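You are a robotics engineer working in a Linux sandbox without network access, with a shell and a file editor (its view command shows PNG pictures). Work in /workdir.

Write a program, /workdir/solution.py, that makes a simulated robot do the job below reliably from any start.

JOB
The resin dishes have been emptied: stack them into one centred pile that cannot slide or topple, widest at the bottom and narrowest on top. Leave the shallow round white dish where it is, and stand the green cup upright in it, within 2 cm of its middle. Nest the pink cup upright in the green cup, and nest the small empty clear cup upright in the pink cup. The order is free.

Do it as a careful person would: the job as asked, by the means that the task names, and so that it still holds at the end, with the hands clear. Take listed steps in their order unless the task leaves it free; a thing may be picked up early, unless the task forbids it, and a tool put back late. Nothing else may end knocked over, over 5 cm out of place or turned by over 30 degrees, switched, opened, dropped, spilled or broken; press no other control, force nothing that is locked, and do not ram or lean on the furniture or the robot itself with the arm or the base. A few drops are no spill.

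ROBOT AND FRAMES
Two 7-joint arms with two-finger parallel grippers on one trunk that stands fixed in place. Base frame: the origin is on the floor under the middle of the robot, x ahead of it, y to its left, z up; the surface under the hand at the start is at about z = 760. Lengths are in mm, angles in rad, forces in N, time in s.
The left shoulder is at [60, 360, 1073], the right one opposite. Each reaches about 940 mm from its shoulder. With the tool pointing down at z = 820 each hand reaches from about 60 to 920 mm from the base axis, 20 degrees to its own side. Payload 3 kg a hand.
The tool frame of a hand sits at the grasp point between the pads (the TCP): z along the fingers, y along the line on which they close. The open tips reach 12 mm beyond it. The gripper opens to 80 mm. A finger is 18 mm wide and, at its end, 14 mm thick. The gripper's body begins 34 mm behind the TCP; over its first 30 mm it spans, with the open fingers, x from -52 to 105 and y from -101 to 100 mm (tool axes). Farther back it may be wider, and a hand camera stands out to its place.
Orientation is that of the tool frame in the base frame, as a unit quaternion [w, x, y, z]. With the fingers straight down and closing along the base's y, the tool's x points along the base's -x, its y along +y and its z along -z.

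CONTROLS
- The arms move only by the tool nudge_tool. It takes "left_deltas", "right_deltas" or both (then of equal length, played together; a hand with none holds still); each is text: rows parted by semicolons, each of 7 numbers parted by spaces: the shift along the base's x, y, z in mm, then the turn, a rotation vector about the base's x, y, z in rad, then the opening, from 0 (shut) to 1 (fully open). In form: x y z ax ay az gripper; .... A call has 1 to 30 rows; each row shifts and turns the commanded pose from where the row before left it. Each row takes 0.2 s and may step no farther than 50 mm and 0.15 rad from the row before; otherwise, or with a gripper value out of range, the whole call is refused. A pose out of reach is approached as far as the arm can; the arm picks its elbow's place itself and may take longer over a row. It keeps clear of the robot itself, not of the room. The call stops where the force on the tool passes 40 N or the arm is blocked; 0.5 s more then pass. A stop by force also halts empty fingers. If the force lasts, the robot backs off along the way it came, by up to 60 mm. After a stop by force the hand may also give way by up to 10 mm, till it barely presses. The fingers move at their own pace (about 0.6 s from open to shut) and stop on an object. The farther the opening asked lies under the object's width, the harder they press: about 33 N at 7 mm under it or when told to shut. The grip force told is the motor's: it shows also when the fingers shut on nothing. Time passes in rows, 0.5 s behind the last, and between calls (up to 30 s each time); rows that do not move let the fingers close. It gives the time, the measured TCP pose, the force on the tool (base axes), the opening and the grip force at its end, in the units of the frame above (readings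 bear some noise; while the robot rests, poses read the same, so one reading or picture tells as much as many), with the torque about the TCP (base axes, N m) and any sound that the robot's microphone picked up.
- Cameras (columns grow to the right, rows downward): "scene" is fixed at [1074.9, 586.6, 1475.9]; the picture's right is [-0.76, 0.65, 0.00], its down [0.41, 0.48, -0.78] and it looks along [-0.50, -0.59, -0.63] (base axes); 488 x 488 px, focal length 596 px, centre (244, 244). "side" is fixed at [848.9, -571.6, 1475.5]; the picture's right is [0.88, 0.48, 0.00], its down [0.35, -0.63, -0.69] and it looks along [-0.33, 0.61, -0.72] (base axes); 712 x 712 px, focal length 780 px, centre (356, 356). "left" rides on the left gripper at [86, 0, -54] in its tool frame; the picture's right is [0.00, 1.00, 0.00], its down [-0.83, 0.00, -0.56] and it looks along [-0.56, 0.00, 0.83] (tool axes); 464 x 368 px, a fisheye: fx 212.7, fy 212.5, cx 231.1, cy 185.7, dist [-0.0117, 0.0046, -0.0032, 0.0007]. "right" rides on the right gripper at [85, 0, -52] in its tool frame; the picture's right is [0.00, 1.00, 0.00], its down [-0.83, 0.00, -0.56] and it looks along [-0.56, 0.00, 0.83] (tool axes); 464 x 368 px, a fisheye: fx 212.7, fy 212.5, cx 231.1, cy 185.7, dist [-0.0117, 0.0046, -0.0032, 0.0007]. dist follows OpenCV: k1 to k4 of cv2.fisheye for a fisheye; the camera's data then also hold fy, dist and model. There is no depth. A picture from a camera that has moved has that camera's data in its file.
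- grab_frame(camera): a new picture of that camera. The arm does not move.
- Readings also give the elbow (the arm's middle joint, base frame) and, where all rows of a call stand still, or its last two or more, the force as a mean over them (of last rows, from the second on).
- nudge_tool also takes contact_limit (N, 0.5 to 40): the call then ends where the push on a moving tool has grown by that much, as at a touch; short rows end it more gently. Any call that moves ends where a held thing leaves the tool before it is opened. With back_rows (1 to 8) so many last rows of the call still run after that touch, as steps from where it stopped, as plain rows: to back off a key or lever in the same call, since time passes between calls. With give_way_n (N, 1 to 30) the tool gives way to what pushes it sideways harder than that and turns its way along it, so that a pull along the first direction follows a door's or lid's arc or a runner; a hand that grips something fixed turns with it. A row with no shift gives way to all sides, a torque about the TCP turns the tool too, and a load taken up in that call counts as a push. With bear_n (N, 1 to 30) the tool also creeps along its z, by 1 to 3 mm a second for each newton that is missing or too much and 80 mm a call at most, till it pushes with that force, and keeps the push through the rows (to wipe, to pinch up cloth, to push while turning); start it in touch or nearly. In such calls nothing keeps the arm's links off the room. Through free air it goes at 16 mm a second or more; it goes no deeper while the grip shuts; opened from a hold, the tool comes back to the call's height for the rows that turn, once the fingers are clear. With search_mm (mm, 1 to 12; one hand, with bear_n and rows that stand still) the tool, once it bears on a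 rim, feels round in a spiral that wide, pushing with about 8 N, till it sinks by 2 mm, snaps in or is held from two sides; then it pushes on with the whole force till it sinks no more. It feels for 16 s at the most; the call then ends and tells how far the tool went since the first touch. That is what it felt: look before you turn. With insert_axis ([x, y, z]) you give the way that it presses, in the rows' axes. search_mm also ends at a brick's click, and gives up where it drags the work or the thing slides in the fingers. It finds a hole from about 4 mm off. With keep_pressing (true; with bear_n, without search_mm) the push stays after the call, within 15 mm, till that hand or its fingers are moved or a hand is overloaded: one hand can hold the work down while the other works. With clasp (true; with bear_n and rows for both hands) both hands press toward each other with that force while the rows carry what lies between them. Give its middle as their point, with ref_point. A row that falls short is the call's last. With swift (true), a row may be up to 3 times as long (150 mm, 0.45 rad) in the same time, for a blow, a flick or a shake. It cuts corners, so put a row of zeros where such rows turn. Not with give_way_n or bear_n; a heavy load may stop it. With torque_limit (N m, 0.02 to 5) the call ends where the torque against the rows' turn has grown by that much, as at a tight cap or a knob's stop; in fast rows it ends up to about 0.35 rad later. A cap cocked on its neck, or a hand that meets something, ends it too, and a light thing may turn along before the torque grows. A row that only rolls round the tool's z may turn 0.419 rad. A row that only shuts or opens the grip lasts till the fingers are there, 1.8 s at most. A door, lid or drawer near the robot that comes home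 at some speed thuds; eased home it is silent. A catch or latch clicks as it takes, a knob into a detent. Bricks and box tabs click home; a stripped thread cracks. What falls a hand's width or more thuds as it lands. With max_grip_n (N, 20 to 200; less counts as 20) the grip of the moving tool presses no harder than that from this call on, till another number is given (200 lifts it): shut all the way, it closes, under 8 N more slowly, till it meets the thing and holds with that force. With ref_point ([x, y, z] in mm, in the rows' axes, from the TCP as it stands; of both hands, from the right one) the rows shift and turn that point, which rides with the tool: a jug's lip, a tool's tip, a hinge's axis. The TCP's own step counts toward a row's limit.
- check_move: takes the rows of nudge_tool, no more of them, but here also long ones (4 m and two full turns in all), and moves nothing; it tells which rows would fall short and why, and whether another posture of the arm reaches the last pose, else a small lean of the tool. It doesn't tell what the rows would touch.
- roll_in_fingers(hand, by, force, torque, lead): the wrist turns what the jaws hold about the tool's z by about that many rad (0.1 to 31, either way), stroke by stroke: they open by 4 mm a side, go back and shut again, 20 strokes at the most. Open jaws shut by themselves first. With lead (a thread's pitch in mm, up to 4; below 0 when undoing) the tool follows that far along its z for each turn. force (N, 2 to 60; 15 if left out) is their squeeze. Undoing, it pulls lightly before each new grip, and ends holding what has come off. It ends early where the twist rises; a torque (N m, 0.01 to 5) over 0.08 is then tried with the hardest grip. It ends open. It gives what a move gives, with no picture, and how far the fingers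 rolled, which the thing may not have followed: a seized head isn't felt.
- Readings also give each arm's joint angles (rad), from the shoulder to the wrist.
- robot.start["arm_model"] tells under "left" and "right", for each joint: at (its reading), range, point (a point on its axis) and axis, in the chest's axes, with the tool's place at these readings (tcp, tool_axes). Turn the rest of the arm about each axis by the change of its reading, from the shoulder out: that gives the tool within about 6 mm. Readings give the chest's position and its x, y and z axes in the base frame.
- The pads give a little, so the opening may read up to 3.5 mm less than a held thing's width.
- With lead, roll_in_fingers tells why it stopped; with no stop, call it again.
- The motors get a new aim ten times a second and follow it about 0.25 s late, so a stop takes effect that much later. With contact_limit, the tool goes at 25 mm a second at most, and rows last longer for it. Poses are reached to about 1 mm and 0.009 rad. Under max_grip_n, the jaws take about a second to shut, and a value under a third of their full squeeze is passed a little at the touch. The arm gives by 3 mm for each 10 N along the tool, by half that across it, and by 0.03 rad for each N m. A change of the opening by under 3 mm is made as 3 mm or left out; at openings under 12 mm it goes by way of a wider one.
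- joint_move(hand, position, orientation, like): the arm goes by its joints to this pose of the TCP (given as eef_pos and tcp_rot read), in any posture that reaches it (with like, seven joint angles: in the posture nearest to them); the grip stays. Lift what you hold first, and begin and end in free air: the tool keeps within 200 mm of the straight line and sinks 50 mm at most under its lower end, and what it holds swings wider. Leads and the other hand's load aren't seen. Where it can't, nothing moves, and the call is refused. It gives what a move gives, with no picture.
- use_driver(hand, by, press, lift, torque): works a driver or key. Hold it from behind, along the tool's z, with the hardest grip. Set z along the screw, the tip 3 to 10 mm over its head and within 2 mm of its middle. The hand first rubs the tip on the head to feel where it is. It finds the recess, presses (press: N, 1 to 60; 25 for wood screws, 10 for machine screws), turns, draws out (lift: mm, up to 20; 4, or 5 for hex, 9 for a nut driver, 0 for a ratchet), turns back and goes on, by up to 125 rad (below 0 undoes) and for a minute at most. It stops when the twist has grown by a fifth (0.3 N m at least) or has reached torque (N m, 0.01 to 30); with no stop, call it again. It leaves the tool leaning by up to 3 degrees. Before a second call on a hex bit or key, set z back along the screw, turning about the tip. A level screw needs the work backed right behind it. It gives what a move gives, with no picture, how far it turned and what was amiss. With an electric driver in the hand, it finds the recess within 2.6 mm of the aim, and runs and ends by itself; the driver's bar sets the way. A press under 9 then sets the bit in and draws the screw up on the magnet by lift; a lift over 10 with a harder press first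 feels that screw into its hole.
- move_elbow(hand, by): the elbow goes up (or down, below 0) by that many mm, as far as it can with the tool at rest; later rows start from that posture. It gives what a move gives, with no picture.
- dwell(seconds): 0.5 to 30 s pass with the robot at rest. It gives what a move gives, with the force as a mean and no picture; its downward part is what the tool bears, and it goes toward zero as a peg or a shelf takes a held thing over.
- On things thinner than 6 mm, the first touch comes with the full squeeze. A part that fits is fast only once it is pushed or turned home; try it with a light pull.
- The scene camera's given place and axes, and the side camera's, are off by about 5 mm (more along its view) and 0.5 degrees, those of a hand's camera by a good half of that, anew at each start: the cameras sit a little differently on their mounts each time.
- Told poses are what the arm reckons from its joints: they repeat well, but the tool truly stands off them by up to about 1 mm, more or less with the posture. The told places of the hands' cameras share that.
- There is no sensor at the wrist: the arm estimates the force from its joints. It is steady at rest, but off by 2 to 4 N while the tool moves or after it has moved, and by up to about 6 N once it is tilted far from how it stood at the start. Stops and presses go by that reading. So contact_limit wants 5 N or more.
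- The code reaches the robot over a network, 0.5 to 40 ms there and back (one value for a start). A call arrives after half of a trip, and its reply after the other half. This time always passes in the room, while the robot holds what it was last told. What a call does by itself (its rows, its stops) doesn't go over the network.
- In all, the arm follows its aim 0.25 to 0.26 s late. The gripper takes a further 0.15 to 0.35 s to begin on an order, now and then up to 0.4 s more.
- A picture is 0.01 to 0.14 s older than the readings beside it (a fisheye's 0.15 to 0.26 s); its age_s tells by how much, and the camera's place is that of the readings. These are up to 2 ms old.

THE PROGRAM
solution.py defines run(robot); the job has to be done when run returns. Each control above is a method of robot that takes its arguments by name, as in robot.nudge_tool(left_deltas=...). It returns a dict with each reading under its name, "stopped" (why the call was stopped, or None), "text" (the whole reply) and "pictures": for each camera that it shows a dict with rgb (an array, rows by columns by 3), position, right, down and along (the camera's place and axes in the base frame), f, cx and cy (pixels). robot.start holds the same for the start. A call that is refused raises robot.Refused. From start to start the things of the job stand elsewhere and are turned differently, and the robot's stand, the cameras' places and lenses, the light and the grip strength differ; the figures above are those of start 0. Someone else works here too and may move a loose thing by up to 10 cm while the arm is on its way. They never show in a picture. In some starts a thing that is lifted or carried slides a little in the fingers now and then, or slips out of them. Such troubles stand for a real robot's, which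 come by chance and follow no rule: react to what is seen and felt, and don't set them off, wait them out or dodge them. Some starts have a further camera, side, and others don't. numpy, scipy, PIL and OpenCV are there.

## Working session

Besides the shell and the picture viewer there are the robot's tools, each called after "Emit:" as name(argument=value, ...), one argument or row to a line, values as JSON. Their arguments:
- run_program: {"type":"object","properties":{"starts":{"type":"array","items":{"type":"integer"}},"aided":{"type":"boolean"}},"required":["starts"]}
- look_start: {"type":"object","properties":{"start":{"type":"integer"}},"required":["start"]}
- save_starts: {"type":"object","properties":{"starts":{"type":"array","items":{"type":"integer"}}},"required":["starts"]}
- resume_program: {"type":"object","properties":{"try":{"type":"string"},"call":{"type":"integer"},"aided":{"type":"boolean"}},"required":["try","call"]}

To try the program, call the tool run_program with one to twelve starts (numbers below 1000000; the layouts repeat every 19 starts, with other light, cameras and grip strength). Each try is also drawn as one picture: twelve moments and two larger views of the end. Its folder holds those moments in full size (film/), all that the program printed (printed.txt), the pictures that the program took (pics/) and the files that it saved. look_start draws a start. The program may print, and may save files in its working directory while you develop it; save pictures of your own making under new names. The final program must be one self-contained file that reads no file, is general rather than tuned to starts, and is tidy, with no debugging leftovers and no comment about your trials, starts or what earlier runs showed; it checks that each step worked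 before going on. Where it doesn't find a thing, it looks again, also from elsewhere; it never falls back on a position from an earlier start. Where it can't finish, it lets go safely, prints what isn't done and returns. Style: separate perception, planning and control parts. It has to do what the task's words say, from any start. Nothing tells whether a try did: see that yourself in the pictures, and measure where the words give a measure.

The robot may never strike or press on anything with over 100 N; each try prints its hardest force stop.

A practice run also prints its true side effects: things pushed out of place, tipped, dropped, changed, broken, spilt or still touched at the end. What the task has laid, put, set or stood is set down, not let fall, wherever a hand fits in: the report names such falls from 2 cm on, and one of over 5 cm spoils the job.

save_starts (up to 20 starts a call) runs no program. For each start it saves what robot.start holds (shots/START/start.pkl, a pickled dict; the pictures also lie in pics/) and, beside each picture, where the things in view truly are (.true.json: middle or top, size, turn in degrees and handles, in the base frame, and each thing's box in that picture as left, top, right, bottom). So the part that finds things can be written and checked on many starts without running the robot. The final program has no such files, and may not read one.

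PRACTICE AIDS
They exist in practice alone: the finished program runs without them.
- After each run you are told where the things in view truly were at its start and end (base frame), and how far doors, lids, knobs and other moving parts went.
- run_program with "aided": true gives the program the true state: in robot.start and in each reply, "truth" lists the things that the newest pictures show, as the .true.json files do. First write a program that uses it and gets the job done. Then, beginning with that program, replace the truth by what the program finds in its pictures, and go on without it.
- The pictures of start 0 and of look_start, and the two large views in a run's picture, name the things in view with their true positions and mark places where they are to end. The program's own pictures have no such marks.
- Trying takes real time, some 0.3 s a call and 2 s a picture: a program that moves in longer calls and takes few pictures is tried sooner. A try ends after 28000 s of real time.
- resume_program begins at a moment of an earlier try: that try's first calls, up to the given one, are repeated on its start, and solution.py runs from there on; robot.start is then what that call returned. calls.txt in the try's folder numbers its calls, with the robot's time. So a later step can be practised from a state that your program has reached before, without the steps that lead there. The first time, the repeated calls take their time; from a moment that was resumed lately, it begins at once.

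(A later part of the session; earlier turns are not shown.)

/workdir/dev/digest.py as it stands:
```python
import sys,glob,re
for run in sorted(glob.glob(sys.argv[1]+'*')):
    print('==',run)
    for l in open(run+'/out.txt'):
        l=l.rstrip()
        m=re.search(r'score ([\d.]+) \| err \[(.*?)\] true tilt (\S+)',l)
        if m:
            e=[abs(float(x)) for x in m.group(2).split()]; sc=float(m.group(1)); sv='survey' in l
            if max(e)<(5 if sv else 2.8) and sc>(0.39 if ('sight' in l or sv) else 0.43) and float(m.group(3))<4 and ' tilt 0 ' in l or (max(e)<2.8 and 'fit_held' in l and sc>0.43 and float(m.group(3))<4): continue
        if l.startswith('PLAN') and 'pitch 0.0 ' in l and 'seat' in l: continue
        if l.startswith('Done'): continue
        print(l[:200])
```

Emit:
run_program(
  starts=[0,1,3,5,9,15,16,18],
  aided=true,
)

```text
start 0: the program ran to its end; ended at 135 s after 103 calls; force stops 0; side effects: none; picture: runs/017_start0/film.png
truly, at the start (base frame, mm): green silicone cup middle [759.0, -212.0, 788.0], turned -10.0 degrees; coaster mould middle [588.0, -186.0, 768.0], turned 0.0 degrees; pink silicone cup middle [764.0, 95.0, 788.0], turned -70.0 degrees; spare cup middle [663.0, 376.0, 793.0], turned 154.0 degrees; charm mould right edge middle [895.0, -143.0, 762.0], turned to -0.0 degrees (shut 0.0, open 80.0); kitchen scale tare button middle [809.0, 365.0, 779.0], slid to -0.0 (shut 0.0, open 2.0); block mould middle [930.0, -235.0, 773.0], turned -86.0 degrees; resin l letter middle [869.0, 76.0, 766.0], turned -90.0 degrees; charm mould middle [895.0, -80.0, 764.0], turned -90.0 degrees; white resin blank middle [923.0, -118.0, 765.0], turned -90.0 degrees; art brush middle [795.0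, -540.0, 765.0], turned -88.0 degrees
truly, at the end (base frame, mm): green silicone cup middle [590.0, -188.0, 792.0], turned -2.0 degrees; coaster mould middle [588.0, -186.0, 768.0], turned 0.0 degrees; pink silicone cup middle [590.0, -188.0, 815.0], turned -102.0 degrees; spare cup middle [590.0, -188.0, 827.0], turned 104.0 degrees; silver key clip middle [605.0, -661.0, 762.0], turned -90.0 degrees; brass key clip middle [595.0, -706.0, 762.0], turned -90.0 degrees; stir stick middle [634.0, 682.0, 761.0], turned -94.0 degrees; stir stick middle [666.0, 690.0, 761.0], turned -89.0 degrees; timer dial middle [565.0, 790.0, 808.0], turned to 0.0 degrees (shut 0.0, open 355.0); stir stick middle [698.0, 682.0, 761.0], turned -92.0 degrees; kitchen timer middle [565.0, 790.0, 777.0], turned -90.0 degrees; art brush middle [795.0, -540.0, 765.0], turned -88.0 degrees; oval flag charm middle [732.0, -791.0, 912.0], turned -90.0 degrees; stir stick middle [730.0, 690.0, 761.0], turned -87.0 degrees; sanding block middle [750.0, -685.0, 775.0], turned 0.0 degrees; key ring middle [591.0, -795.0, 766.0], turned -91.0 degrees
truly, parts that move: charm mould right edge turns from 0 (shut) to 80 (open) degrees: -0 at the start, -0 to -0 on the way, -0 at the end; kitchen scale tare button slides from 0 (shut) to 2 (open) mm: -0 at the start, -0 to -0 on the way, -0 at the end; letter mould left edge turns from 0 (shut) to 80 (open) degrees: 0 at the start, 0 to 0 on the way, 0 at the end; letter mould right edge turns from 0 (shut) to 80 (open) degrees: 0 at the start, 0 to 0 on the way, 0 at the end; charm mould left edge turns from 0 (shut) to 80 (open) degrees: 0 at the start, 0 to 0 on the way, 0 at the end; timer dial turns from 0 (shut) to 355 (open) degrees: 0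 at the start, 0 to 0 on the way, 0 at the end
Setback: the pink cup is not where it was.
Done: the green, pink and clear cups are nested in the white dish.

start 1: the program ran to its end; ended at 122 s after 102 calls; force stops 0; side effects: none; picture: runs/017_start1/film.png
truly, at the start (base frame, mm): green silicone cup middle [694.0, -395.0, 788.0], turned 63.0 degrees; coaster mould middle [560.0, -175.0, 768.0], turned 91.0 degrees; pink silicone cup middle [528.0, 31.0, 788.0], turned -144.0 degrees; spare cup middle [556.0, 335.0, 793.0], turned 135.0 degrees; resin l letter middle [819.0, 27.0, 766.0], turned -90.0 degrees; letter mould middle [845.0, 100.0, 765.0], turned -90.0 degrees; letter mould left edge middle [843.0, 166.0, 765.0], turned to 0.0 degrees (shut 0.0, open 80.0); kitchen scale tare button middle [759.0, 315.0, 779.0], slid to -0.0 (shut 0.0, open 2.0); letter mould right edge middle [844.0, 32.0, 765.0], turned to 0.0 degrees (shut 0.0, open 80.0); art brush middle [745.0, -590.0, 765.0], turned -88.0 degrees; charm mould left edge middle [845.0, -68.0, 762.0], turned to 0.0 degrees (shut 0.0, open 80.0)
truly, at the end (base frame, mm): green silicone cup middle [562.0, -175.0, 792.0], turned 81.0 degrees; coaster mould middle [560.0, -175.0, 768.0], turned 91.0 degrees; pink silicone cup middle [562.0, -175.0, 817.0], turned -164.0 degrees; spare cup middle [562.0, -175.0, 829.0], turned 85.0 degrees; stir stick middle [584.0, 632.0, 761.0], turned -94.0 degrees; stir stick middle [616.0, 640.0, 761.0], turned -89.0 degrees; timer dial middle [515.0, 740.0, 808.0], turned to 0.0 degrees (shut 0.0, open 355.0); stir stick middle [648.0, 632.0, 761.0], turned -92.0 degrees; silver key clip middle [555.0, -711.0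, 762.0], turned -90.0 degrees; kitchen timer middle [515.0, 740.0, 777.0], turned -90.0 degrees; stir stick middle [680.0, 640.0, 761.0], turned -87.0 degrees; brass key clip middle [545.0, -756.0, 762.0], turned -90.0 degrees; art brush middle [745.0, -590.0, 765.0], turned -88.0 degrees; kitchen scale tare button middle [759.0, 315.0, 779.0], slid to -0.0 (shut 0.0, open 2.0); sanding block middle [700.0, -735.0, 775.0], turned 0.0 degrees; oval flag charm middle [682.0, -841.0, 912.0], turned -90.0 degrees
truly, parts that move: letter mould left edge turns from 0 (shut) to 80 (open) degrees: 0 at the start, 0 to 0 on the way, 0 at the end; kitchen scale tare button slides from 0 (shut) to 2 (open) mm: -0 at the start, -0 to -0 on the way, -0 at the end; letter mould right edge turns from 0 (shut) to 80 (open) degrees: 0 at the start, 0 to 0 on the way, 0 at the end; charm mould left edge turns from 0 (shut) to 80 (open) degrees: 0 at the start, 0 to 0 on the way, 0 at the end; charm mould right edge turns from 0 (shut) to 80 (open) degrees: -0 at the start, -0 to -0 on the way, -0 at the end; timer dial turns from 0 (shut) to 355 (open) degrees: 0 at the start, 0 to 0 on the way, 0 at the end
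Setback: the pink cup is not where it was.
Setback: the clear cup is not where it was.
Done: the green, pink and clear cups are nested in the white dish.

start 3: the program ran to its end; ended at 128 s after 105 calls; force stops 0; side effects: none; picture: runs/017_start3/film.png
truly, at the start (base frame, mm): green silicone cup middle [645.0, -314.0, 788.0], turned 178.0 degrees; coaster mould middle [679.0, -74.0, 768.0], turned 4.0 degrees; pink silicone cup middle [563.0, 20.0, 788.0], turned 179.0 degrees; spare cup middle [716.0, 244.0, 793.0], turned -146.0 degrees; resin l letter middle [869.0, 26.0, 766.0], turned -90.0 degrees; letter mould left edge middle [893.0, 166.0, 765.0], turned to 0.0 degrees (shut 0.0, open 80.0); letter mould middle [895.0, 100.0, 765.0], turned -90.0 degrees
truly, at the end (base frame, mm): green silicone cup middle [680.0, -74.0, 792.0], turned -160.0 degrees; coaster mould middle [679.0, -74.0, 768.0], turned 4.0 degrees; pink silicone cup middle [680.0, -73.0, 816.0], turned 177.0 degrees; spare cup middle [681.0, -74.0, 828.0], turned -165.0 degrees; stir stick middle [634.0, 632.0, 761.0], turned -94.0 degrees; timer dial middle [565.0, 740.0, 808.0], turned to 0.0 degrees (shut 0.0, open 355.0); stir stick middle [666.0, 640.0, 761.0], turned -89.0 degrees; kitchen timer middle [565.0, 740.0, 777.0], turned -90.0 degrees; silver key clip middle [605.0, -711.0, 762.0], turned -90.0 degrees; stir stick middle [698.0, 632.0, 761.0], turned -92.0 degrees; brass key clip middle [595.0, -756.0, 762.0], turned -90.0 degrees; stir stick middle [730.0, 640.0, 761.0], turned -87.0 degrees; art brush middle [795.0, -590.0, 765.0], turned -88.0 degrees; kitchen scale tare button middle [809.0, 315.0, 779.0], slid to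 -0.0 (shut 0.0, open 2.0); sanding block middle [750.0, -735.0, 775.0], turned 0.0 degrees
truly, parts that move: letter mould left edge turns from 0 (shut) to 80 (open) degrees: 0 at the start, 0 to 0 on the way, 0 at the end; letter mould right edge turns from 0 (shut) to 80 (open) degrees: 0 at the start, 0 to 0 on the way, 0 at the end; kitchen scale tare button slides from 0 (shut) to 2 (open) mm: -0 at the start, -0 to -0 on the way, -0 at the end; charm mould right edge turns from 0 (shut) to 80 (open) degrees: -0 at the start, -0 to -0 on the way, -0 at the end; charm mould left edge turns from 0 (shut) to 80 (open) degrees: 0 at the start, 0 to 0 on the way, 0 at the end; timer dial turns from 0 (shut) to 355 (open) degrees: 0 at the start, 0 to 0 on the way, 0 at the end
Setback: the green cup is not where it was.
Setback: the pink cup is not where it was.
Done: the green, pink and clear cups are nested in the white dish.

start 5: the program ran to its end; ended at 130 s after 106 calls; force stops 0; side effects: none; picture: runs/017_start5/film.png
truly, at the start (base frame, mm): green silicone cup middle [695.0, -316.0, 788.0], turned -112.0 degrees; coaster mould middle [541.0, 5.0, 768.0], turned 26.0 degrees; pink silicone cup middle [505.0, 160.0, 788.0], turned 4.0 degrees; spare cup middle [646.0, 235.0, 793.0], turned -124.0 degrees; silver key clip middle [555.0, -711.0, 762.0], turned -90.0 degrees; brass key clip middle [545.0, -756.0, 762.0], turned -90.0 degrees; key ring middle [514.0, -874.0, 766.0], turned 35.0 degrees; oval flag charm middle [682.0, -841.0, 912.0], turned -90.0 degrees; key ring middle [542.0, -874.0, 766.0], turned -65.0 degrees; fittings tray middle [545.0, -890.0, 768.0], turned -90.0 degrees; key ring middle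 [541.0, -903.0, 766.0], turned -40.0 degrees; key ring middle [571.0, -885.0, 766.0], turned -50.0 degrees; key ring middle [541.0, -933.0, 766.0], turned -15.0 degrees; key ring middle [568.0, -924.0, 766.0], turned -10.0 degrees; sanding block middle [700.0, -735.0, 775.0], turned 0.0 degrees
truly, at the end (base frame, mm): green silicone cup middle [543.0, 2.0, 792.0], turned -69.0 degrees; coaster mould middle [541.0, 5.0, 768.0], turned 26.0 degrees; pink silicone cup middle [543.0, 2.0, 816.0], turned -38.0 degrees; spare cup middle [543.0, 2.0, 828.0], turned -154.0 degrees; stir stick middle [584.0, 632.0, 761.0], turned -94.0 degrees; stir stick middle [616.0, 640.0, 761.0], turned -89.0 degrees; timer dial middle [515.0, 740.0, 808.0], turned to 0.0 degrees (shut 0.0, open 355.0); stir stick middle [648.0, 632.0, 761.0], turned -92.0 degrees; silver key clip middle [555.0, -711.0, 762.0], turned -90.0 degrees; kitchen timer middle [515.0, 740.0, 777.0], turned -90.0 degrees; stir stick middle [680.0, 640.0, 761.0], turned -87.0 degrees; brass key clip middle [545.0, -756.0, 762.0], turned -90.0 degrees; art brush middle [745.0, -590.0, 765.0], turned -88.0 degrees; kitchen scale tare button middle [759.0, 315.0, 779.0], slid to -0.0 (shut 0.0, open 2.0); sanding block middle [700.0, -735.0, 775.0], turned 0.0 degrees; oval flag charm middle [682.0, -841.0, 912.0], turned -90.0 degrees
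truly, parts that move: letter mould left edge turns from 0 (shut) to 80 (open) degrees: 0 at the start, 0 to 0 on the way, 0 at the end; letter mould right edge turns from 0 (shut) to 80 (open) degrees: 0 at the start, 0 to 0 on the way, 0 at the end; kitchen scale tare button slides from 0 (shut) to 2 (open) mm: -0 at the start, -0 to -0 on the way, -0 at the end; charm mould right edge turns from 0 (shut) to 80 (open) degrees: -0 at the start, -0 to -0 on the way, -0 at the end; charm mould left edge turns from 0 (shut) to 80 (open) degrees: 0 at the start, 0 to 0 on the way, 0 at the end; timer dial turns from 0 (shut) to 355 (open) degrees: 0 at the start, 0 to 0 on the way, 0 at the end
Setback: another cup has been moved.
Setback: the clear cup is not where it was.
Done: the green, pink and clear cups are nested in the white dish.

start 9: the program ran to its end; ended at 164 s after 129 calls; force stops 0; side effects: none; picture: runs/017_start9/film.png
truly, at the start (base frame, mm): green silicone cup middle [604.0, -469.0, 788.0], turned -175.0 degrees; coaster mould middle [763.0, -343.0, 768.0], turned 40.0 degrees; pink silicone cup middle [673.0, 60.0, 788.0], turned -124.0 degrees; spare cup middle [760.0, 340.0, 793.0], turned 87.0 degrees; resin l letter middle [919.0, 77.0, 766.0], turned -90.0 degrees; letter mould right edge middle [944.0, 82.0, 765.0], turned to 0.0 degrees (shut 0.0, open 80.0); letter mould middle [945.0, 150.0, 765.0], turned -90.0 degrees; letter mould left edge middle [943.0, 216.0, 765.0], turned to 0.0 degrees (shut 0.0, open 80.0)
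truly, at the end (base frame, mm): green silicone cup middle [764.0, -343.0, 792.0], turned -165.0 degrees; coaster mould middle [763.0, -343.0, 768.0], turned 40.0 degrees; pink silicone cup middle [764.0, -343.0, 817.0], turned -155.0 degrees; spare cup middle [763.0, -342.0, 829.0], turned 23.0 degrees; silver key clip middle [655.0, -661.0, 762.0], turned -90.0 degrees; brass key clip middle [645.0, -706.0, 762.0], turned -90.0 degrees; stir stick middle [684.0, 682.0, 761.0], turned -94.0 degrees; timer dial middle [615.0, 790.0, 808.0], turned to 0.0 degrees (shut 0.0, open 355.0); stir stick middle [716.0, 690.0, 761.0], turned -89.0 degrees; kitchen timer middle [615.0, 790.0, 777.0], turned -90.0 degrees; stir stick middle [748.0, 682.0, 761.0], turned -92.0 degrees; oval flag charm middle [782.0, -791.0, 912.0], turned -90.0 degrees; key ring middle [614.0, -824.0, 766.0], turned 35.0 degrees; stir stick middle [780.0, 690.0, 761.0], turned -87.0 degrees
truly, parts that move: letter mould right edge turns from 0 (shut) to 80 (open) degrees: 0 at the start, 0 to 0 on the way, 0 at the end; letter mould left edge turns from 0 (shut) to 80 (open) degrees: 0 at the start, 0 to 0 on the way, 0 at the end; kitchen scale tare button slides from 0 (shut) to 2 (open) mm: -0 at the start, -0 to -0 on the way, -0 at the end; charm mould right edge turns from 0 (shut) to 80 (open) degrees: -0 at the start, -0 to -0 on the way, -0 at the end; charm mould left edge turns from 0 (shut) to 80 (open) degrees: 0 at the start, 0 to 0 on the way, 0 at the end; timer dial turns from 0 (shut) to 355 (open) degrees: 0 at the start, 0 to 0 on the way, 0 at the end; silver key clip gate turns from 0 (shut) to 30 (open) degrees: -0 at the start, -0 to -0 on the way, -0 at the end; brass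 key clip gate turns from 0 (shut) to 30 (open) degrees: -0 at the start, -0 to -0 on the way, -0 at the end
Setback: the green cup is not where it was.
Setback: the clear cup is not where it was.
Done: the green, pink and clear cups are nested in the white dish.

start 15: the program ran to its end; ended at 252 s after 218 calls; force stops 0; side effects: none; picture: runs/017_start15/film.png
truly, at the start (base frame, mm): green silicone cup middle [749.0, -114.0, 788.0], turned -147.0 degrees; coaster mould middle [611.0, -160.0, 768.0], turned -21.0 degrees; pink silicone cup middle [778.0, 105.0, 788.0], turned -4.0 degrees; spare cup middle [662.0, 308.0, 793.0], turned -147.0 degrees; kitchen scale tare button middle [859.0, 315.0, 779.0], slid to -0.0 (shut 0.0, open 2.0)
truly, at the end (base frame, mm): green silicone cup middle [613.0, -160.0, 792.0], turned -157.0 degrees; coaster mould middle [611.0, -160.0, 768.0], turned -21.0 degrees; pink silicone cup middle [613.0, -160.0, 817.0], turned -14.0 degrees; spare cup middle [613.0, -160.0, 829.0], turned -148.0 degrees; silver key clip middle [655.0, -711.0, 762.0], turned -90.0 degrees; brass key clip middle [645.0, -756.0, 762.0], turned -90.0 degrees
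truly, parts that move: kitchen scale tare button slides from 0 (shut) to 2 (open) mm: -0 at the start, -0 to -0 on the way, -0 at the end; letter mould left edge turns from 0 (shut) to 80 (open) degrees: 0 at the start, 0 to 0 on the way, 0 at the end; letter mould right edge turns from 0 (shut) to 80 (open) degrees: 0 at the start, 0 to 0 on the way, 0 at the end; charm mould right edge turns from 0 (shut) to 80 (open) degrees: -0 at the start, -0 to -0 on the way, -0 at the end; charm mould left edge turns from 0 (shut) to 80 (open) degrees: 0 at the start, 0 to 0 on the way, 0 at the end; timer dial turns from 0 (shut) to 355 (open) degrees: 0 at the start, 0 to 0 on the way, 0 at the end
Setback: another cup has been moved.
Setback: the pink cup is not where it was.
Setback: the green cup is not where it was.
Done: the green, pink and clear cups are nested in the white dish.

start 16: the program ran to its end; ended at 143 s after 117 calls; force stops 0; side effects: none; picture: runs/017_start16/film.png
truly, at the start (base frame, mm): green silicone cup middle [495.0, -351.0, 788.0], turned -16.0 degrees; coaster mould middle [533.0, -139.0, 768.0], turned -165.0 degrees; pink silicone cup middle [534.0, 146.0, 788.0], turned 108.0 degrees; spare cup middle [701.0, 79.0, 793.0], turned -116.0 degrees; resin l letter middle [819.0, 76.0, 766.0], turned -90.0 degrees; letter mould right edge middle [844.0, 82.0, 765.0], turned to 0.0 degrees (shut 0.0, open 80.0); letter mould middle [845.0, 150.0, 765.0], turned -90.0 degrees; letter mould left edge middle [843.0, 216.0, 765.0], turned to 0.0 degrees (shut 0.0, open 80.0); charm mould left edge middle [845.0, -18.0, 762.0], turned to 0.0 degrees (shut 0.0, open 80.0); kitchen scale tare button middle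 [759.0, 365.0, 779.0], slid to -0.0 (shut 0.0, open 2.0); round flag charm middle [872.0, -38.0, 765.0], turned -90.0 degrees; charm mould middle [845.0, -80.0, 764.0], turned -90.0 degrees; white resin blank middle [873.0, -118.0, 765.0], turned -90.0 degrees; charm mould right edge middle [845.0, -143.0, 762.0], turned to -0.0 degrees (shut 0.0, open 80.0); lid middle [1020.0, 320.0, 903.0], turned -90.0 degrees; kitchen scale middle [845.0, 420.0, 769.0], turned -90.0 degrees
truly, at the end (base frame, mm): green silicone cup middle [533.0, -140.0, 792.0], turned 4.0 degrees; coaster mould middle [533.0, -139.0, 768.0], turned -165.0 degrees; pink silicone cup middle [533.0, -140.0, 816.0], turned 87.0 degrees; spare cup middle [533.0, -140.0, 828.0], turned -125.0 degrees; silver key clip middle [555.0, -661.0, 762.0], turned -90.0 degrees; stir stick middle [584.0, 682.0, 761.0], turned -94.0 degrees; brass key clip middle [545.0, -706.0, 762.0], turned -90.0 degrees; stir stick middle [616.0, 690.0, 761.0], turned -89.0 degrees; stir stick middle [648.0, 682.0, 761.0], turned -92.0 degrees; art brush middle [745.0, -540.0, 765.0], turned -88.0 degrees; timer dial middle [515.0, 790.0, 808.0], turned to 0.0 degrees (shut 0.0, open 355.0); kitchen scale tare button middle [759.0, 365.0, 779.0], slid to -0.0 (shut 0.0, open 2.0); oval flag charm middle [682.0, -791.0, 912.0], turned -90.0 degrees; stir stick middle [680.0, 690.0, 761.0], turned -87.0 degrees; sanding block middle [700.0, -685.0, 775.0], turned 0.0 degrees; kitchen timer middle [515.0, 790.0, 777.0], turned -90.0 degrees
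truly, parts that move: letter mould right edge turns from 0 (shut) to 80 (open) degrees: 0 at the start, 0 to 0 on the way, 0 at the end; letter mould left edge turns from 0 (shut) to 80 (open) degrees: 0 at the start, 0 to 0 on the way, 0 at the end; charm mould left edge turns from 0 (shut) to 80 (open) degrees: 0 at the start, 0 to 0 on the way, 0 at the end; kitchen scale tare button slides from 0 (shut) to 2 (open) mm: -0 at the start, -0 to -0 on the way, -0 at the end; charm mould right edge turns from 0 (shut) to 80 (open) degrees: -0 at the start, -0 to -0 on the way, -0 at the end; timer dial turns from 0 (shut) to 355 (open) degrees: 0 at the start, 0 to 0 on the way, 0 at the end; silver key clip gate turns from 0 (shut) to 30 (open) degrees: -0 at the start, -0 to -0 on the way, -0 at the end; brass key clip gate turns from 0 (shut) to 30 (open) degrees: -0 at the start, -0 to -0 on the way, -0 at the end
Setback: the cup slipped out of the fingers.
Done: the green, pink and clear cups are nested in the white dish.

start 18: the program ran to its end; ended at 143 s after 123 calls; force stops 0; side effects: none; picture: runs/017_start18/film.png
truly, at the start (base frame, mm): green silicone cup middle [695.0, -319.0, 788.0], turned 94.0 degrees; coaster mould middle [644.0, 29.0, 768.0], turned 153.0 degrees; pink silicone cup middle [593.0, 183.0, 788.0], turned 164.0 degrees; spare cup middle [743.0, 220.0, 793.0], turned 10.0 degrees; block mould middle [930.0, -185.0, 773.0], turned -86.0 degrees; charm mould right edge middle [895.0, -93.0, 762.0], turned to -0.0 degrees (shut 0.0, open 80.0)
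truly, at the end (base frame, mm): green silicone cup middle [645.0, 29.0, 792.0], turned 131.0 degrees; coaster mould middle [644.0, 29.0, 768.0], turned 153.0 degrees; pink silicone cup middle [645.0, 29.0, 816.0], turned 163.0 degrees; spare cup middle [645.0, 29.0, 829.0], turned -6.0 degrees; silver key clip middle [605.0, -611.0, 762.0], turned -90.0 degrees; brass key clip middle [595.0, -656.0, 762.0], turned -90.0 degrees; key ring middle [564.0, -745.0, 766.0], turned 10.0 degrees; oval flag charm middle [732.0, -741.0, 912.0], turned -90.0 degrees; key ring middle [592.0, -745.0, 766.0], turned -91.0 degrees; stir stick middle [634.0, 732.0, 761.0], turned -94.0 degrees; key ring middle [619.0, -751.0, 766.0], turned -90.0 degrees; sanding block middle [750.0, -635.0, 775.0], turned 0.0 degrees; key ring middle [564.0, -774.0, 766.0], turned 35.0 degrees; key ring middle [592.0, -774.0, 766.0], turned -65.0 degrees; art brush middle [795.0, -490.0, 765.0], turned -88.0 degrees; stir stick middle [666.0, 740.0, 761.0], turned -89.0 degrees
truly, parts that move: charm mould right edge turns from 0 (shut) to 80 (open) degrees: -0 at the start, -0 to -0 on the way, -0 at the end; kitchen scale tare button slides from 0 (shut) to 2 (open) mm: -0 at the start, -0 to -0 on the way, -0 at the end; letter mould left edge turns from 0 (shut) to 80 (open) degrees: 0 at the start, 0 to 0 on the way, 0 at the end; letter mould right edge turns from 0 (shut) to 80 (open) degrees: 0 at the start, 0 to 0 on the way, 0 at the end; charm mould left edge turns from 0 (shut) to 80 (open) degrees: 0 at the start, 0 to 0 on the way, 0 at the end; silver key clip gate turns from 0 (shut) to 30 (open) degrees: -0 at the start, -0 to -0 on the way, -0 at the end; brass key clip gate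 turns from 0 (shut) to 30 (open) degrees: -0 at the start, -0 to -0 on the way, -0 at the end
Setback: the green cup is not where it was.
Setback: the cup slipped out of the fingers.
Setback: the pink cup is not where it was.
Done: the green, pink and clear cups are nested in the white dish.
```

```bash
cd /workdir; python3 dev/digest.py runs/017_ | cut -c1-170; echo; cut -c1-160 runs/017_start15/out.txt
```

```text
== runs/017_start0
INJECT support ['white dish'] [-42.  59.   0.]
  #27 t32.4 fit_standing sight_support white dish [ 588.5 -185.5  768.5] tilt 0 score 0.39 | err [0.5 0.5 0.5] true tilt 0 (0.1s)
  #38 t43.8 locate update white dish [ 589.  -185.9  768.5] tilt 0 score 0.38 | err [1.  0.1 0.5] true tilt 0 (0.3s)
INJECT cup ['pink cup'] [-22.  -5.   0.]
  #42 t50.8 refit confirm pink cup NONE | err [764.0, 95.0, 788.0] true tilt 0 (0.0s)
Setback: the pink cup is not where it was.
  #49 t54.9 refit confirm pink cup [764.6  91.8 787.5] tilt 0 score 0.55 | err [ 0.6 -3.2 -0.5] true tilt 0 (0.0s)
  #73 t88.3 locate update white dish [ 589.5 -186.7  768.5] tilt 0 score 0.38 | err [ 1.5 -0.7  0.5] true tilt 0 (0.3s)
INJECT support ['white dish', 'green cup', 'pink cup'] [44. 17.  0.]
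PLAN clear cup left pitch 0.17 yaws 0.00 -0.70 seat effort 6.5 (0.0s)
  #102 t131.8 locate update white dish [ 589.6 -186.5  768.5] tilt 0 score 0.37 | err [ 1.6 -0.5  0.5] true tilt 0 (0.3s)
END [([588.0, -186.0, 768.0], 0), ([590.0, -188.0, 792.0], 0), ([590.0, -188.0, 815.0], 0), ([590.0, -188.0, 827.0], 1)]
== runs/017_start1
INJECT other ['pink cup'] [-20.  -9.   0.]
  #35 t43.7 locate update white dish [ 560.5 -175.9  768.5] tilt 0 score 0.37 | err [ 0.5 -0.9  0.5] true tilt 0 (0.3s)
INJECT cup ['pink cup'] [ 0. 44.  0.]
  #38 t47.0 refit confirm pink cup NONE | err [528.0, 31.0, 788.0] true tilt 0 (0.0s)
Setback: the pink cup is not where it was.
  #68 t77.0 locate update white dish [ 561.3 -175.2  768.5] tilt 0 score 0.36 | err [ 1.3 -0.2  0.5] true tilt 0 (0.3s)
INJECT cup ['clear cup'] [ 27. -70.   0.]
  #72 t82.6 refit confirm clear cup NONE | err [556.0, 335.0, 793.0] true tilt 0 (0.0s)
Setback: the clear cup is not where it was.
  #101 t116.8 locate update clear cup [ 562.9 -177.3  826.5] tilt 0 score 0.43 | err [ 0.9 -2.3 -2.5] true tilt 0 (0.2s)
  #101 t116.8 locate update white dish [ 560.4 -174.8  768.5] tilt 0 score 0.37 | err [0.4 0.2 0.5] true tilt 0 (0.3s)
END [([560.0, -175.0, 768.0], 0), ([562.0, -175.0, 792.0], 0), ([562.0, -175.0, 817.0], 0), ([562.0, -175.0, 829.0], 0)]
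== runs/017_start15
INJECT other ['pink cup'] [-37.  21.   0.]
Setback: another cup has been moved.
  #40 t43.6 locate update white dish [ 612.4 -159.8  768.5] tilt 0 score 0.37 | err [1.4 0.2 0.5] true tilt 0 (0.3s)
INJECT cup ['pink cup'] [-44. -26.   0.]
  #44 t50.6 refit confirm pink cup NONE | err [778.0, 105.0, 788.0] true tilt 0 (0.0s)
Setback: the pink cup is not where it was.
  #74 t82.6 locate update white dish [ 611.4 -161.3  768.5] tilt 0 score 0.37 | err [ 0.4 -1.3  0.5] true tilt 0 (0.3s)
INJECT support ['white dish', 'green cup', 'pink cup'] [-16.  23.   0.]
  #91 t105.2 fit_standing sight_support pink cup [ 603.9 -149.2  815.5] tilt 0 score 0.26 | err [-9.1 10.8 -0.5] true tilt 0 (0.1s)
  #93 t106.9 fit_standing sight_support pink cup [ 558.7 -109.9  815.5] tilt 0 score 0.11 | err [-54.3  50.1  -0.5] true tilt 0 (0.1s)
Setback: the pink cup is not where it was.
  #122 t137.0 fit_standing sight_support green cup [ 591.4 -143.7  791.5] tilt 0 score 0.29 | err [-21.6  16.3  -0.5] true tilt 0 (0.1s)
  #124 t138.7 fit_standing sight_support green cup [ 569.4 -164.7  791.5] tilt 0 score 0.12 | err [-43.6  -4.7  -0.5] true tilt 0 (0.1s)
Setback: the green cup is not where it was.
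  #154 t176.7 fit_standing sight_support white dish [ 612.2 -160.3  768.5] tilt 0 score 0.39 | err [ 1.2 -0.3  0.5] true tilt 0 (0.1s)
  #165 t187.6 locate update white dish [ 612.3 -159.8  768.5] tilt 0 score 0.36 | err [1.3 0.2 0.5] true tilt 0 (0.3s)
  #192 t220.5 locate update white dish [ 611.9 -160.9  768.5] tilt 0 score 0.37 | err [ 0.9 -0.9  0.5] true tilt 0 (0.3s)
  #217 t247.4 locate update white dish [ 611.6 -160.8  768.5] tilt 0 score 0.36 | err [ 0.6 -0.8  0.5] true tilt 0 (0.3s)
END [([611.0, -160.0, 768.0], 0), ([613.0, -160.0, 792.0], 0), ([613.0, -160.0, 817.0], 0), ([613.0, -160.0, 829.0], 0)]
== runs/017_start16
INJECT support ['white dish'] [-29. -10.   0.]
  #24 t32.9 fit_standing sight_support white dish [ 522.3 -143.8  768.5] tilt 0 score 0.28 | err [-10.7  -4.8   0.5] true tilt 0 (0.1s)
  #37 t45.7 locate update white dish [ 532.7 -141.6  768.5] tilt 0 score 0.36 | err [-0.3 -2.6  0.5] true tilt 0 (0.3s)
INJECT support ['white dish', 'green cup'] [-19.  52.   0.]
  #65 t78.1 locate update white dish [ 532.  -141.3  768.5] tilt 0 score 0.37 | err [-1.  -2.3  0.5] true tilt 0 (0.3s)
INJECT support ['white dish', 'green cup', 'pink cup'] [20. 45.  0.]
  #69 t84.6 refit confirm clear cup [697.8  79.1 792.5] tilt 0 score 0.55 | err [-3.2  0.1 -0.5] true tilt 0 (0.0s)
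  #71 t86.4 refit confirm clear cup [697.9  79.  792.5] tilt 0 score 0.51 | err [-3.1  0.  -0.5] true tilt 0 (0.0s)
  #82 t99.1 STOP follow<go<carry<aim: stopped in row 6 (left hand): the held thing left the tool; the commanded pose is now the measured one
Setback: the cup slipped out of the fingers.
  #89 t106.0 locate update clear cup [675.1  49.  792.5] tilt 0 score 0.53 | err [-2.9 -2.  -0.5] true tilt 0 (0.2s)
  #116 t140.0 locate update white dish [ 532.3 -141.2  768.5] tilt 0 score 0.37 | err [-0.7 -2.2  0.5] true tilt 0 (0.3s)
END [([533.0, -139.0, 768.0], 0), ([533.0, -140.0, 792.0], 0), ([533.0, -140.0, 816.0], 0), ([533.0, -140.0, 828.0], 1)]
== runs/017_start18
INJECT cup ['green cup'] [-5. 39.  0.]
  #13 t21.6 refit confirm green cup NONE | err [695.0, -319.0, 788.0] true tilt 0 (0.0s)
Setback: the green cup is not where it was.
  #31 t40.2 STOP follow<go<carry<aim: stopped in row 9 (right hand): the held thing left the tool; the commanded pose is now the measured one
Setback: the cup slipped out of the fingers.
  #62 t73.7 locate update white dish [644.6  29.6 768.5] tilt 0 score 0.37 | err [0.6 0.6 0.5] true tilt 0 (0.3s)
INJECT cup ['pink cup'] [18. 19.  0.]
  #66 t80.5 refit confirm pink cup NONE | err [593.0, 183.0, 788.0] true tilt 0 (0.0s)
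Setback: the pink cup is not where it was.
  #96 t110.9 locate update white dish [644.   27.3 768.5] tilt 0 score 0.37 | err [ 0.  -1.7  0.5] true tilt 0 (0.3s)
INJECT support ['white dish', 'green cup', 'pink cup'] [64. 33.  0.]
  #122 t139.3 locate update white dish [644.1  28.6 768.5] tilt 0 score 0.37 | err [ 0.1 -0.4  0.5] true tilt 0 (0.3s)
END [([644.0, 29.0, 768.0], 0), ([645.0, 29.0, 792.0], 0), ([645.0, 29.0, 816.0], 0), ([645.0, 29.0, 829.0], 1)]
== runs/017_start3
INJECT cup ['green cup'] [-34. -57.   0.]
  #12 t18.5 refit confirm green cup NONE | err [645.0, -314.0, 788.0] true tilt 0 (0.0s)
Setback: the green cup is not where it was.
  #42 t50.4 locate update white dish [679.5 -73.3 768.5] tilt 0 score 0.38 | err [0.5 0.7 0.5] true tilt 0 (0.3s)
INJECT cup ['pink cup'] [-67. -28.   0.]
  #45 t53.5 refit confirm pink cup NONE | err [563.0, 20.0, 788.0] true tilt 0 (0.0s)
Setback: the pink cup is not where it was.
  #60 t73.4 STOP set_fingers<take_hold<pick<transfer: stopped in row 2 (left hand): the held thing left the tool; the commanded pose is now the measured one
  #76 t90.8 locate update white dish [680.  -74.9 768.5] tilt 0 score 0.37 | err [ 1.  -0.9  0.5] true tilt 0 (0.3s)
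INJECT support ['white dish', 'green cup', 'pink cup'] [64. 38.  0.]
PLAN clear cup left pitch 0.17 yaws -0.17 -0.52 seat effort 6.5 (0.0s)
  #104 t123.7 locate update white dish [680.5 -74.7 768.5] tilt 0 score 0.37 | err [ 1.5 -0.7  0.5] true tilt 0 (0.3s)
END [([679.0, -74.0, 768.0], 0), ([680.0, -74.0, 792.0], 0), ([680.0, -73.0, 816.0], 1), ([681.0, -74.0, 828.0], 1)]
== runs/017_start5
INJECT support ['white dish'] [-10.  -1.   0.]
  #37 t52.5 locate update white dish [543.8   3.6 768.5] tilt 0 score 0.37 | err [ 2.8 -1.4  0.5] true tilt 0 (0.3s)
INJECT other ['clear cup'] [71. -5.  0.]
Setback: another cup has been moved.
  #72 t91.1 locate update white dish [540.2   4.6 768.5] tilt 0 score 0.37 | err [-0.8 -0.4  0.5] true tilt 0 (0.3s)
INJECT cup ['clear cup'] [27.  6.  0.]
  #75 t94.2 refit confirm clear cup NONE | err [646.0, 235.0, 793.0] true tilt 0 (0.0s)
Setback: the clear cup is not where it was.
  #105 t125.7 locate update clear cup [543.8   1.2 826.5] tilt 0 score 0.43 | err [ 0.8 -0.8 -1.5] true tilt 1 (0.2s)
  #105 t125.7 locate update white dish [539.8   4.3 768.5] tilt 0 score 0.37 | err [-1.2 -0.7  0.5] true tilt 0 (0.3s)
END [([541.0, 5.0, 768.0], 0), ([543.0, 2.0, 792.0], 0), ([543.0, 2.0, 816.0], 0), ([543.0, 2.0, 828.0], 1)]
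== runs/017_start9
INJECT cup ['green cup'] [25. 20.  0.]
  #12 t17.7 refit confirm green cup NONE | err [604.0, -469.0, 788.0] true tilt 0 (0.0s)
Setback: the green cup is not where it was.
  #40 t47.0 locate update white dish [ 762.7 -342.6  768.5] tilt 0 score 0.37 | err [-0.3  0.4  0.5] true tilt 0 (0.3s)
INJECT other ['clear cup'] [ -6. -44.   0.]
  #66 t81.6 locate update white dish [ 762.5 -342.6  768.5] tilt 0 score 0.37 | err [-0.5  0.4  0.5] true tilt 0 (0.3s)
INJECT support ['white dish', 'green cup', 'pink cup'] [ 5. 12.  0.]
PLAN clear cup left pitch 0.0 yaws -0.17 -0.35 (array([640., 160.]), 0.0) effort 8.3 (1.6s)
  #70 t89.0 refit confirm clear cup NONE | err [760.0, 340.0, 793.0] true tilt 0 (0.0s)
Setback: the clear cup is not where it was.
PLAN clear cup left pitch 0.0 yaws 0.00 -0.35 (array([640., 160.]), 0.0) effort 8.7 (1.6s)
PLAN clear cup right pitch 0.17 yaws 0.70 0.17 seat effort 6.5 (0.0s)
  #121 t151.8 fit_held check_grip clear cup [ 764.1 -341.9  885.4] tilt 1 score 0.43 | err [ 1.1  1.1 -1.6] true tilt 2 (0.1s)
  #128 t160.7 locate update white dish [ 762.5 -343.8  768.5] tilt 0 score 0.37 | err [-0.5 -0.8  0.5] true tilt 0 (0.3s)
END [([763.0, -343.0, 768.0], 0), ([764.0, -343.0, 792.0], 0), ([764.0, -343.0, 817.0], 0), ([763.0, -342.0, 829.0], 2)]

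  #4 t2.9 locate survey green cup [ 749.4 -115.1  787.5] tilt 0 score 0.59 | err [ 0.4 -1.1 -0.5] true tilt 0 (1.3s)
  #4 t2.9 locate survey pink cup [778.2 104.  787.5] tilt 0 score 0.61 | err [ 0.2 -1.  -0.5] true tilt 0 (1.3s)
  #4 t2.9 locate survey clear cup [661.4 306.9 792.5] tilt 0 score 0.52 | err [-0.6 -1.1 -0.5] true tilt 0 (1.3s)
  #4 t2.9 locate survey white dish [ 614.9 -159.3  768.5] tilt 0 score 0.44 | err [3.9 0.7 0.5] true tilt 0 (1.7s)
  #9 t13.7 locate update white dish [ 612.3 -160.9  768.5] tilt 0 score 0.45 | err [ 1.3 -0.9  0.5] true tilt 0 (0.2s)
INJECT other ['pink cup'] [-37.  21.   0.]
PLAN green cup right pitch 0.0 yaws 0.35 0.35 seat effort 1.6 (0.0s)
  #12 t15.9 refit confirm green cup [ 749.  -114.4  787.5] tilt 0 score 0.57 | err [ 0.  -0.4 -0.5] true tilt 0 (0.0s)
Setback: another cup has been moved.
  #16 t18.8 locate update green cup [ 750.2 -113.9  787.5] tilt 0 score 0.58 | err [ 1.2  0.1 -0.5] true tilt 0 (0.2s)
PLAN green cup right pitch 0.0 yaws 0.35 0.35 seat effort 1.6 (0.0s)
  #19 t20.6 refit confirm green cup [ 749.7 -112.7  787.5] tilt 0 score 0.56 | err [ 0.7  1.3 -0.5] true tilt 0 (0.0s)
  #21 t22.8 refit confirm green cup [ 749.  -114.   787.5] tilt 0 score 0.56 | err [ 0.  -0.  -0.5] true tilt 0 (0.0s)
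  #25 t26.9 fit_held pick green cup [ 748.9 -114.6  787.2] tilt 0 score 0.52 | err [-0.1 -0.6 -0.8] true tilt 0 (0.1s)
  #31 t33.3 fit_held check_grip green cup [ 749.  -114.2  814.7] tilt 1 score 0.50 | err [ 0.  -0.2 -0.3] true tilt 0 (0.1s)
  #33 t36.0 fit_held check_grip green cup [ 611.8 -160.5  815.8] tilt 0 score 0.48 | err [-0.2 -0.5 -0.2] true tilt 0 (0.1s)
  #33 t36.0 fit_standing sight_support white dish [ 612.1 -160.3  768.5] tilt 0 score 0.41 | err [ 1.1 -0.3  0.5] true tilt 0 (0.1s)
  #40 t43.6 locate update green cup [ 613.5 -160.1  791.5] tilt 0 score 0.59 | err [ 0.5 -0.1 -0.5] true tilt 0 (0.2s)
  #40 t43.6 locate update white dish [ 612.4 -159.8  768.5] tilt 0 score 0.37 | err [1.4 0.2 0.5] true tilt 0 (0.3s)
INJECT cup ['pink cup'] [-44. -26.   0.]
PLAN pink cup left pitch 0.0 yaws -0.35 -0.70 seat effort 5.2 (0.0s)
  #44 t50.6 refit confirm pink cup NONE | err [778.0, 105.0, 788.0] true tilt 0 (0.0s)
Setback: the pink cup is not where it was.
  #48 t53.3 locate update pink cup [778.1 103.5 787.5] tilt 0 score 0.61 | err [ 0.1 -1.5 -0.5] true tilt 0 (0.2s)
PLAN pink cup left pitch 0.0 yaws -0.35 -0.70 seat effort 5.7 (0.0s)
  #51 t54.8 refit confirm pink cup [778.3 103.7 787.5] tilt 0 score 0.58 | err [ 0.3 -1.3 -0.5] true tilt 0 (0.0s)
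  #53 t56.9 refit confirm pink cup [777.4 104.3 787.5] tilt 0 score 0.59 | err [-0.6 -0.7 -0.5] true tilt 0 (0.0s)
  #57 t61.0 fit_held pick pink cup [777.3 104.2 787.4] tilt 0 score 0.55 | err [-0.7 -0.8 -0.6] true tilt 0 (0.1s)
  #63 t67.6 fit_held check_grip pink cup [777.1 104.3 814.7] tilt 0 score 0.54 | err [-0.9 -0.7 -0.3] true tilt 0 (0.1s)
  #65 t72.8 fit_held check_grip pink cup [ 613.8 -158.9  856.1] tilt 0 score 0.55 | err [-1.2  0.1 -0.9] true tilt 0 (0.1s)
  #65 t72.8 fit_standing sight_support green cup [ 611.7 -159.7  791.5] tilt 0 score 0.44 | err [-1.3  0.3 -0.5] true tilt 0 (0.1s)
  #74 t82.6 locate update pink cup [ 612.5 -160.7  815.5] tilt 0 score 0.63 | err [-0.5 -0.7 -0.5] true tilt 0 (0.2s)
  #74 t82.6 locate update white dish [ 611.4 -161.3  768.5] tilt 0 score 0.37 | err [ 0.4 -1.3  0.5] true tilt 0 (0.3s)
INJECT support ['white dish', 'green cup', 'pink cup'] [-16.  23.   0.]
PLAN clear cup left pitch 0.0 yaws -0.17 -0.70 seat effort 5.5 (0.0s)
  #77 t86.6 refit confirm clear cup [660.9 307.1 792.5] tilt 0 score 0.57 | err [-1.1 -0.9 -0.5] true tilt 0 (0.0s)
  #79 t88.4 refit confirm clear cup [660.5 307.7 792.5] tilt 0 score 0.55 | err [-1.5 -0.3 -0.5] true tilt 0 (0.0s)
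  #82 t91.4 fit_held pick clear cup [659.5 308.1 791.6] tilt 1 score 0.53 | err [-2.5  0.1 -1.4] true tilt 0 (0.1s)
  #88 t97.4 fit_held check_grip clear cup [661.6 307.8 819.3] tilt 0 score 0.53 | err [-0.4 -0.2 -1.7] true tilt 0 (0.1s)
  #91 t105.2 fit_held check_grip clear cup [ 597.3 -137.8  885.1] tilt 0 score 0.46 | err [-0.7  0.2 -1.9] true tilt 0 (0.1s)
  #91 t105.2 fit_standing sight_support pink cup [ 603.9 -149.2  815.5] tilt 0 score 0.26 | err [-9.1 10.8 -0.5] true tilt 0 (0.1s)
  #93 t106.9 fit_standing sight_support pink cup [ 558.7 -109.9  815.5] tilt 0 score 0.11 | err [-54.3  50.1  -0.5] true tilt 0 (0.1s)
Setback: the pink cup is not where it was.
  #101 t118.5 locate update pink cup [ 612.7 -161.4  815.5] tilt 0 score 0.57 | err [-0.3 -1.4 -0.5] true tilt 0 (0.2s)
  #105 t121.4 locate update clear cup [640.5  -2.3 792.5] tilt 0 score 0.54 | err [ 0.5 -1.3 -0.5] true tilt 0 (0.2s)
PLAN pink cup left pitch 0.0 yaws -0.87 -0.70 seat effort 9.4 (0.0s)
  #108 t123.7 refit confirm pink cup [ 613.3 -160.4  815.5] tilt 0 score 0.63 | err [ 0.3 -0.4 -0.5] true tilt 0 (0.0s)
  #110 t125.4 refit confirm pink cup [ 612.7 -160.2  815.5] tilt 0 score 0.60 | err [-0.3 -0.2 -0.5] true tilt 0 (0.0s)
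  #114 t129.5 fit_held pick pink cup [ 611.9 -159.6  815.9] tilt 0 score 0.45 | err [-1.1  0.4 -0.1] true tilt 0 (0.1s)
  #120 t135.3 fit_held check_grip pink cup [ 612.4 -158.7  856.2] tilt 0 score 0.54 | err [-0.6  0.3  0.2] true tilt 0 (0.1s)
  #122 t137.0 fit_held check_grip pink cup [ 595.9 -137.2  856.3] tilt 0 score 0.51 | err [-1.1 -0.2  0.3] true tilt 1 (0.1s)
  #122 t137.0 fit_standing sight_support green cup [ 591.4 -143.7  791.5] tilt 0 score 0.29 | err [-21.6  16.3  -0.5] true tilt 0 (0.1s)
  #124 t138.7 fit_standing sight_support green cup [ 569.4 -164.7  791.5] tilt 0 score 0.12 | err [-43.6  -4.7  -0.5] true tilt 0 (0.1s)
Setback: the green cup is not where it was.
  #132 t152.7 locate update green cup [ 612.9 -160.8  791.5] tilt 0 score 0.61 | err [-0.1 -0.8 -0.5] true tilt 0 (0.2s)
  #136 t156.6 locate update pink cup [640.9 118.7 787.5] tilt 0 score 0.60 | err [ 0.9 -0.3 -0.5] true tilt 0 (0.2s)
PLAN green cup right pitch 0.0 yaws 0.52 0.52 seat effort 2.9 (0.0s)
  #140 t162.9 refit confirm green cup [ 613.5 -160.4  791.5] tilt 0 score 0.59 | err [ 0.5 -0.4 -0.5] true tilt 0 (0.0s)
  #142 t164.9 refit confirm green cup [ 612.8 -159.9  791.5] tilt 0 score 0.59 | err [-0.2  0.1 -0.5] true tilt 0 (0.0s)
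  #146 t169.1 fit_held pick green cup [ 612.2 -159.8  791.4] tilt 0 score 0.54 | err [-0.8  0.2 -0.6] true tilt 0 (0.1s)
  #152 t175.2 fit_held check_grip green cup [ 612.7 -160.5  815. ] tilt 0 score 0.50 | err [-0.3 -0.5  0. ] true tilt 0 (0.1s)
  #154 t176.7 fit_held check_grip green cup [ 596.  -138.5  815.3] tilt 0 score 0.49 | err [ 0.  -0.5 -0.7] true tilt 0 (0.1s)
  #154 t176.7 fit_standing sight_support white dish [ 612.2 -160.3  768.5] tilt 0 score 0.39 | err [ 1.2 -0.3  0.5] true tilt 0 (0.1s)
  #156 t178.2 fit_held check_grip green cup [ 611.6 -159.8  815.7] tilt 1 score 0.48 | err [-0.4  0.2 -0.3] true tilt 1 (0.1s)
  #156 t178.2 fit_standing sight_support white dish [ 612.2 -160.1  768.5] tilt 0 score 0.41 | err [ 1.2 -0.1  0.5] true tilt 0 (0.1s)
  #165 t187.6 locate update green cup [ 613.2 -160.4  791.5] tilt 0 score 0.60 | err [ 1.2 -0.4 -0.5] true tilt 0 (0.2s)
  #165 t187.6 locate update white dish [ 612.3 -159.8  768.5] tilt 0 score 0.36 | err [1.3 0.2 0.5] true tilt 0 (0.3s)
PLAN pink cup left pitch 0.0 yaws -1.22 -0.70 seat effort 6.0 (0.0s)
  #169 t194.3 refit confirm pink cup [640.8 118.2 787.5] tilt 0 score 0.61 | err [ 0.8 -0.8 -0.5] true tilt 0 (0.0s)
  #171 t196.3 refit confirm pink cup [640.4 118.8 787.5] tilt 0 score 0.61 | err [ 0.4 -0.2 -0.5] true tilt 0 (0.0s)
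  #175 t200.4 fit_held pick pink cup [640.1 119.  787.5] tilt 0 score 0.57 | err [ 0.1 -0.  -0.5] true tilt 0 (0.1s)
  #181 t206.2 fit_held check_grip pink cup [640.5 119.4 814.7] tilt 0 score 0.55 | err [ 0.5  0.4 -0.3] true tilt 0 (0.1s)
  #183 t210.6 fit_held check_grip pink cup [ 612.4 -159.4  857.1] tilt 0 score 0.55 | err [-0.6 -0.4  0.1] true tilt 1 (0.1s)
  #183 t210.6 fit_standing sight_support green cup [ 612.3 -161.   791.5] tilt 0 score 0.44 | err [ 0.3 -1.  -0.5] true tilt 0 (0.1s)
  #192 t220.5 locate update pink cup [ 613.4 -161.   815.5] tilt 0 score 0.60 | err [ 0.4 -1.  -1.5] true tilt 0 (0.2s)
  #192 t220.5 locate update white dish [ 611.9 -160.9  768.5] tilt 0 score 0.37 | err [ 0.9 -0.9  0.5] true tilt 0 (0.3s)
PLAN clear cup left pitch 0.0 yaws -1.05 -0.70 seat effort 6.2 (0.0s)
  #195 t222.7 refit confirm clear cup [639.9  -1.6 792.5] tilt 0 score 0.55 | err [-0.1 -0.6 -0.5] true tilt 0 (0.0s)
  #197 t224.5 refit confirm clear cup [639.6  -0.3 792.5] tilt 0 score 0.52 | err [-0.4  0.7 -0.5] true tilt 0 (0.0s)
  #200 t227.6 fit_held pick clear cup [639.    0.1 793. ] tilt 0 score 0.51 | err [-1.   1.1  0. ] true tilt 0 (0.1s)
  #206 t233.4 fit_held check_grip clear cup [640.3  -1.9 820.4] tilt 0 score 0.51 | err [-0.7 -0.9 -1.6] true tilt 0 (0.1s)
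  #208 t236.9 fit_held check_grip clear cup [ 613.7 -160.6  885.3] tilt 1 score 0.47 | err [-0.3 -0.6 -1.7] true tilt 0 (0.1s)
  #208 t236.9 fit_standing sight_support pink cup [ 612.9 -161.4  815.5] tilt 0 score 0.44 | err [-0.1 -1.4 -1.5] true tilt 0 (0.1s)
  #217 t247.4 locate update clear cup [ 613.8 -161.6  826.5] tilt 0 score 0.46 | err [ 0.8 -1.6 -2.5] true tilt 0 (0.2s)
  #217 t247.4 locate update white dish [ 611.6 -160.8  768.5] tilt 0 score 0.36 | err [ 0.6 -0.8  0.5] true tilt 0 (0.3s)
Done: the green, pink and clear cups are nested in the white dish.
END [([611.0, -160.0, 768.0], 0), ([613.0, -160.0, 792.0], 0), ([613.0, -160.0, 817.0], 0), ([613.0, -160.0, 829.0], 0)]
```

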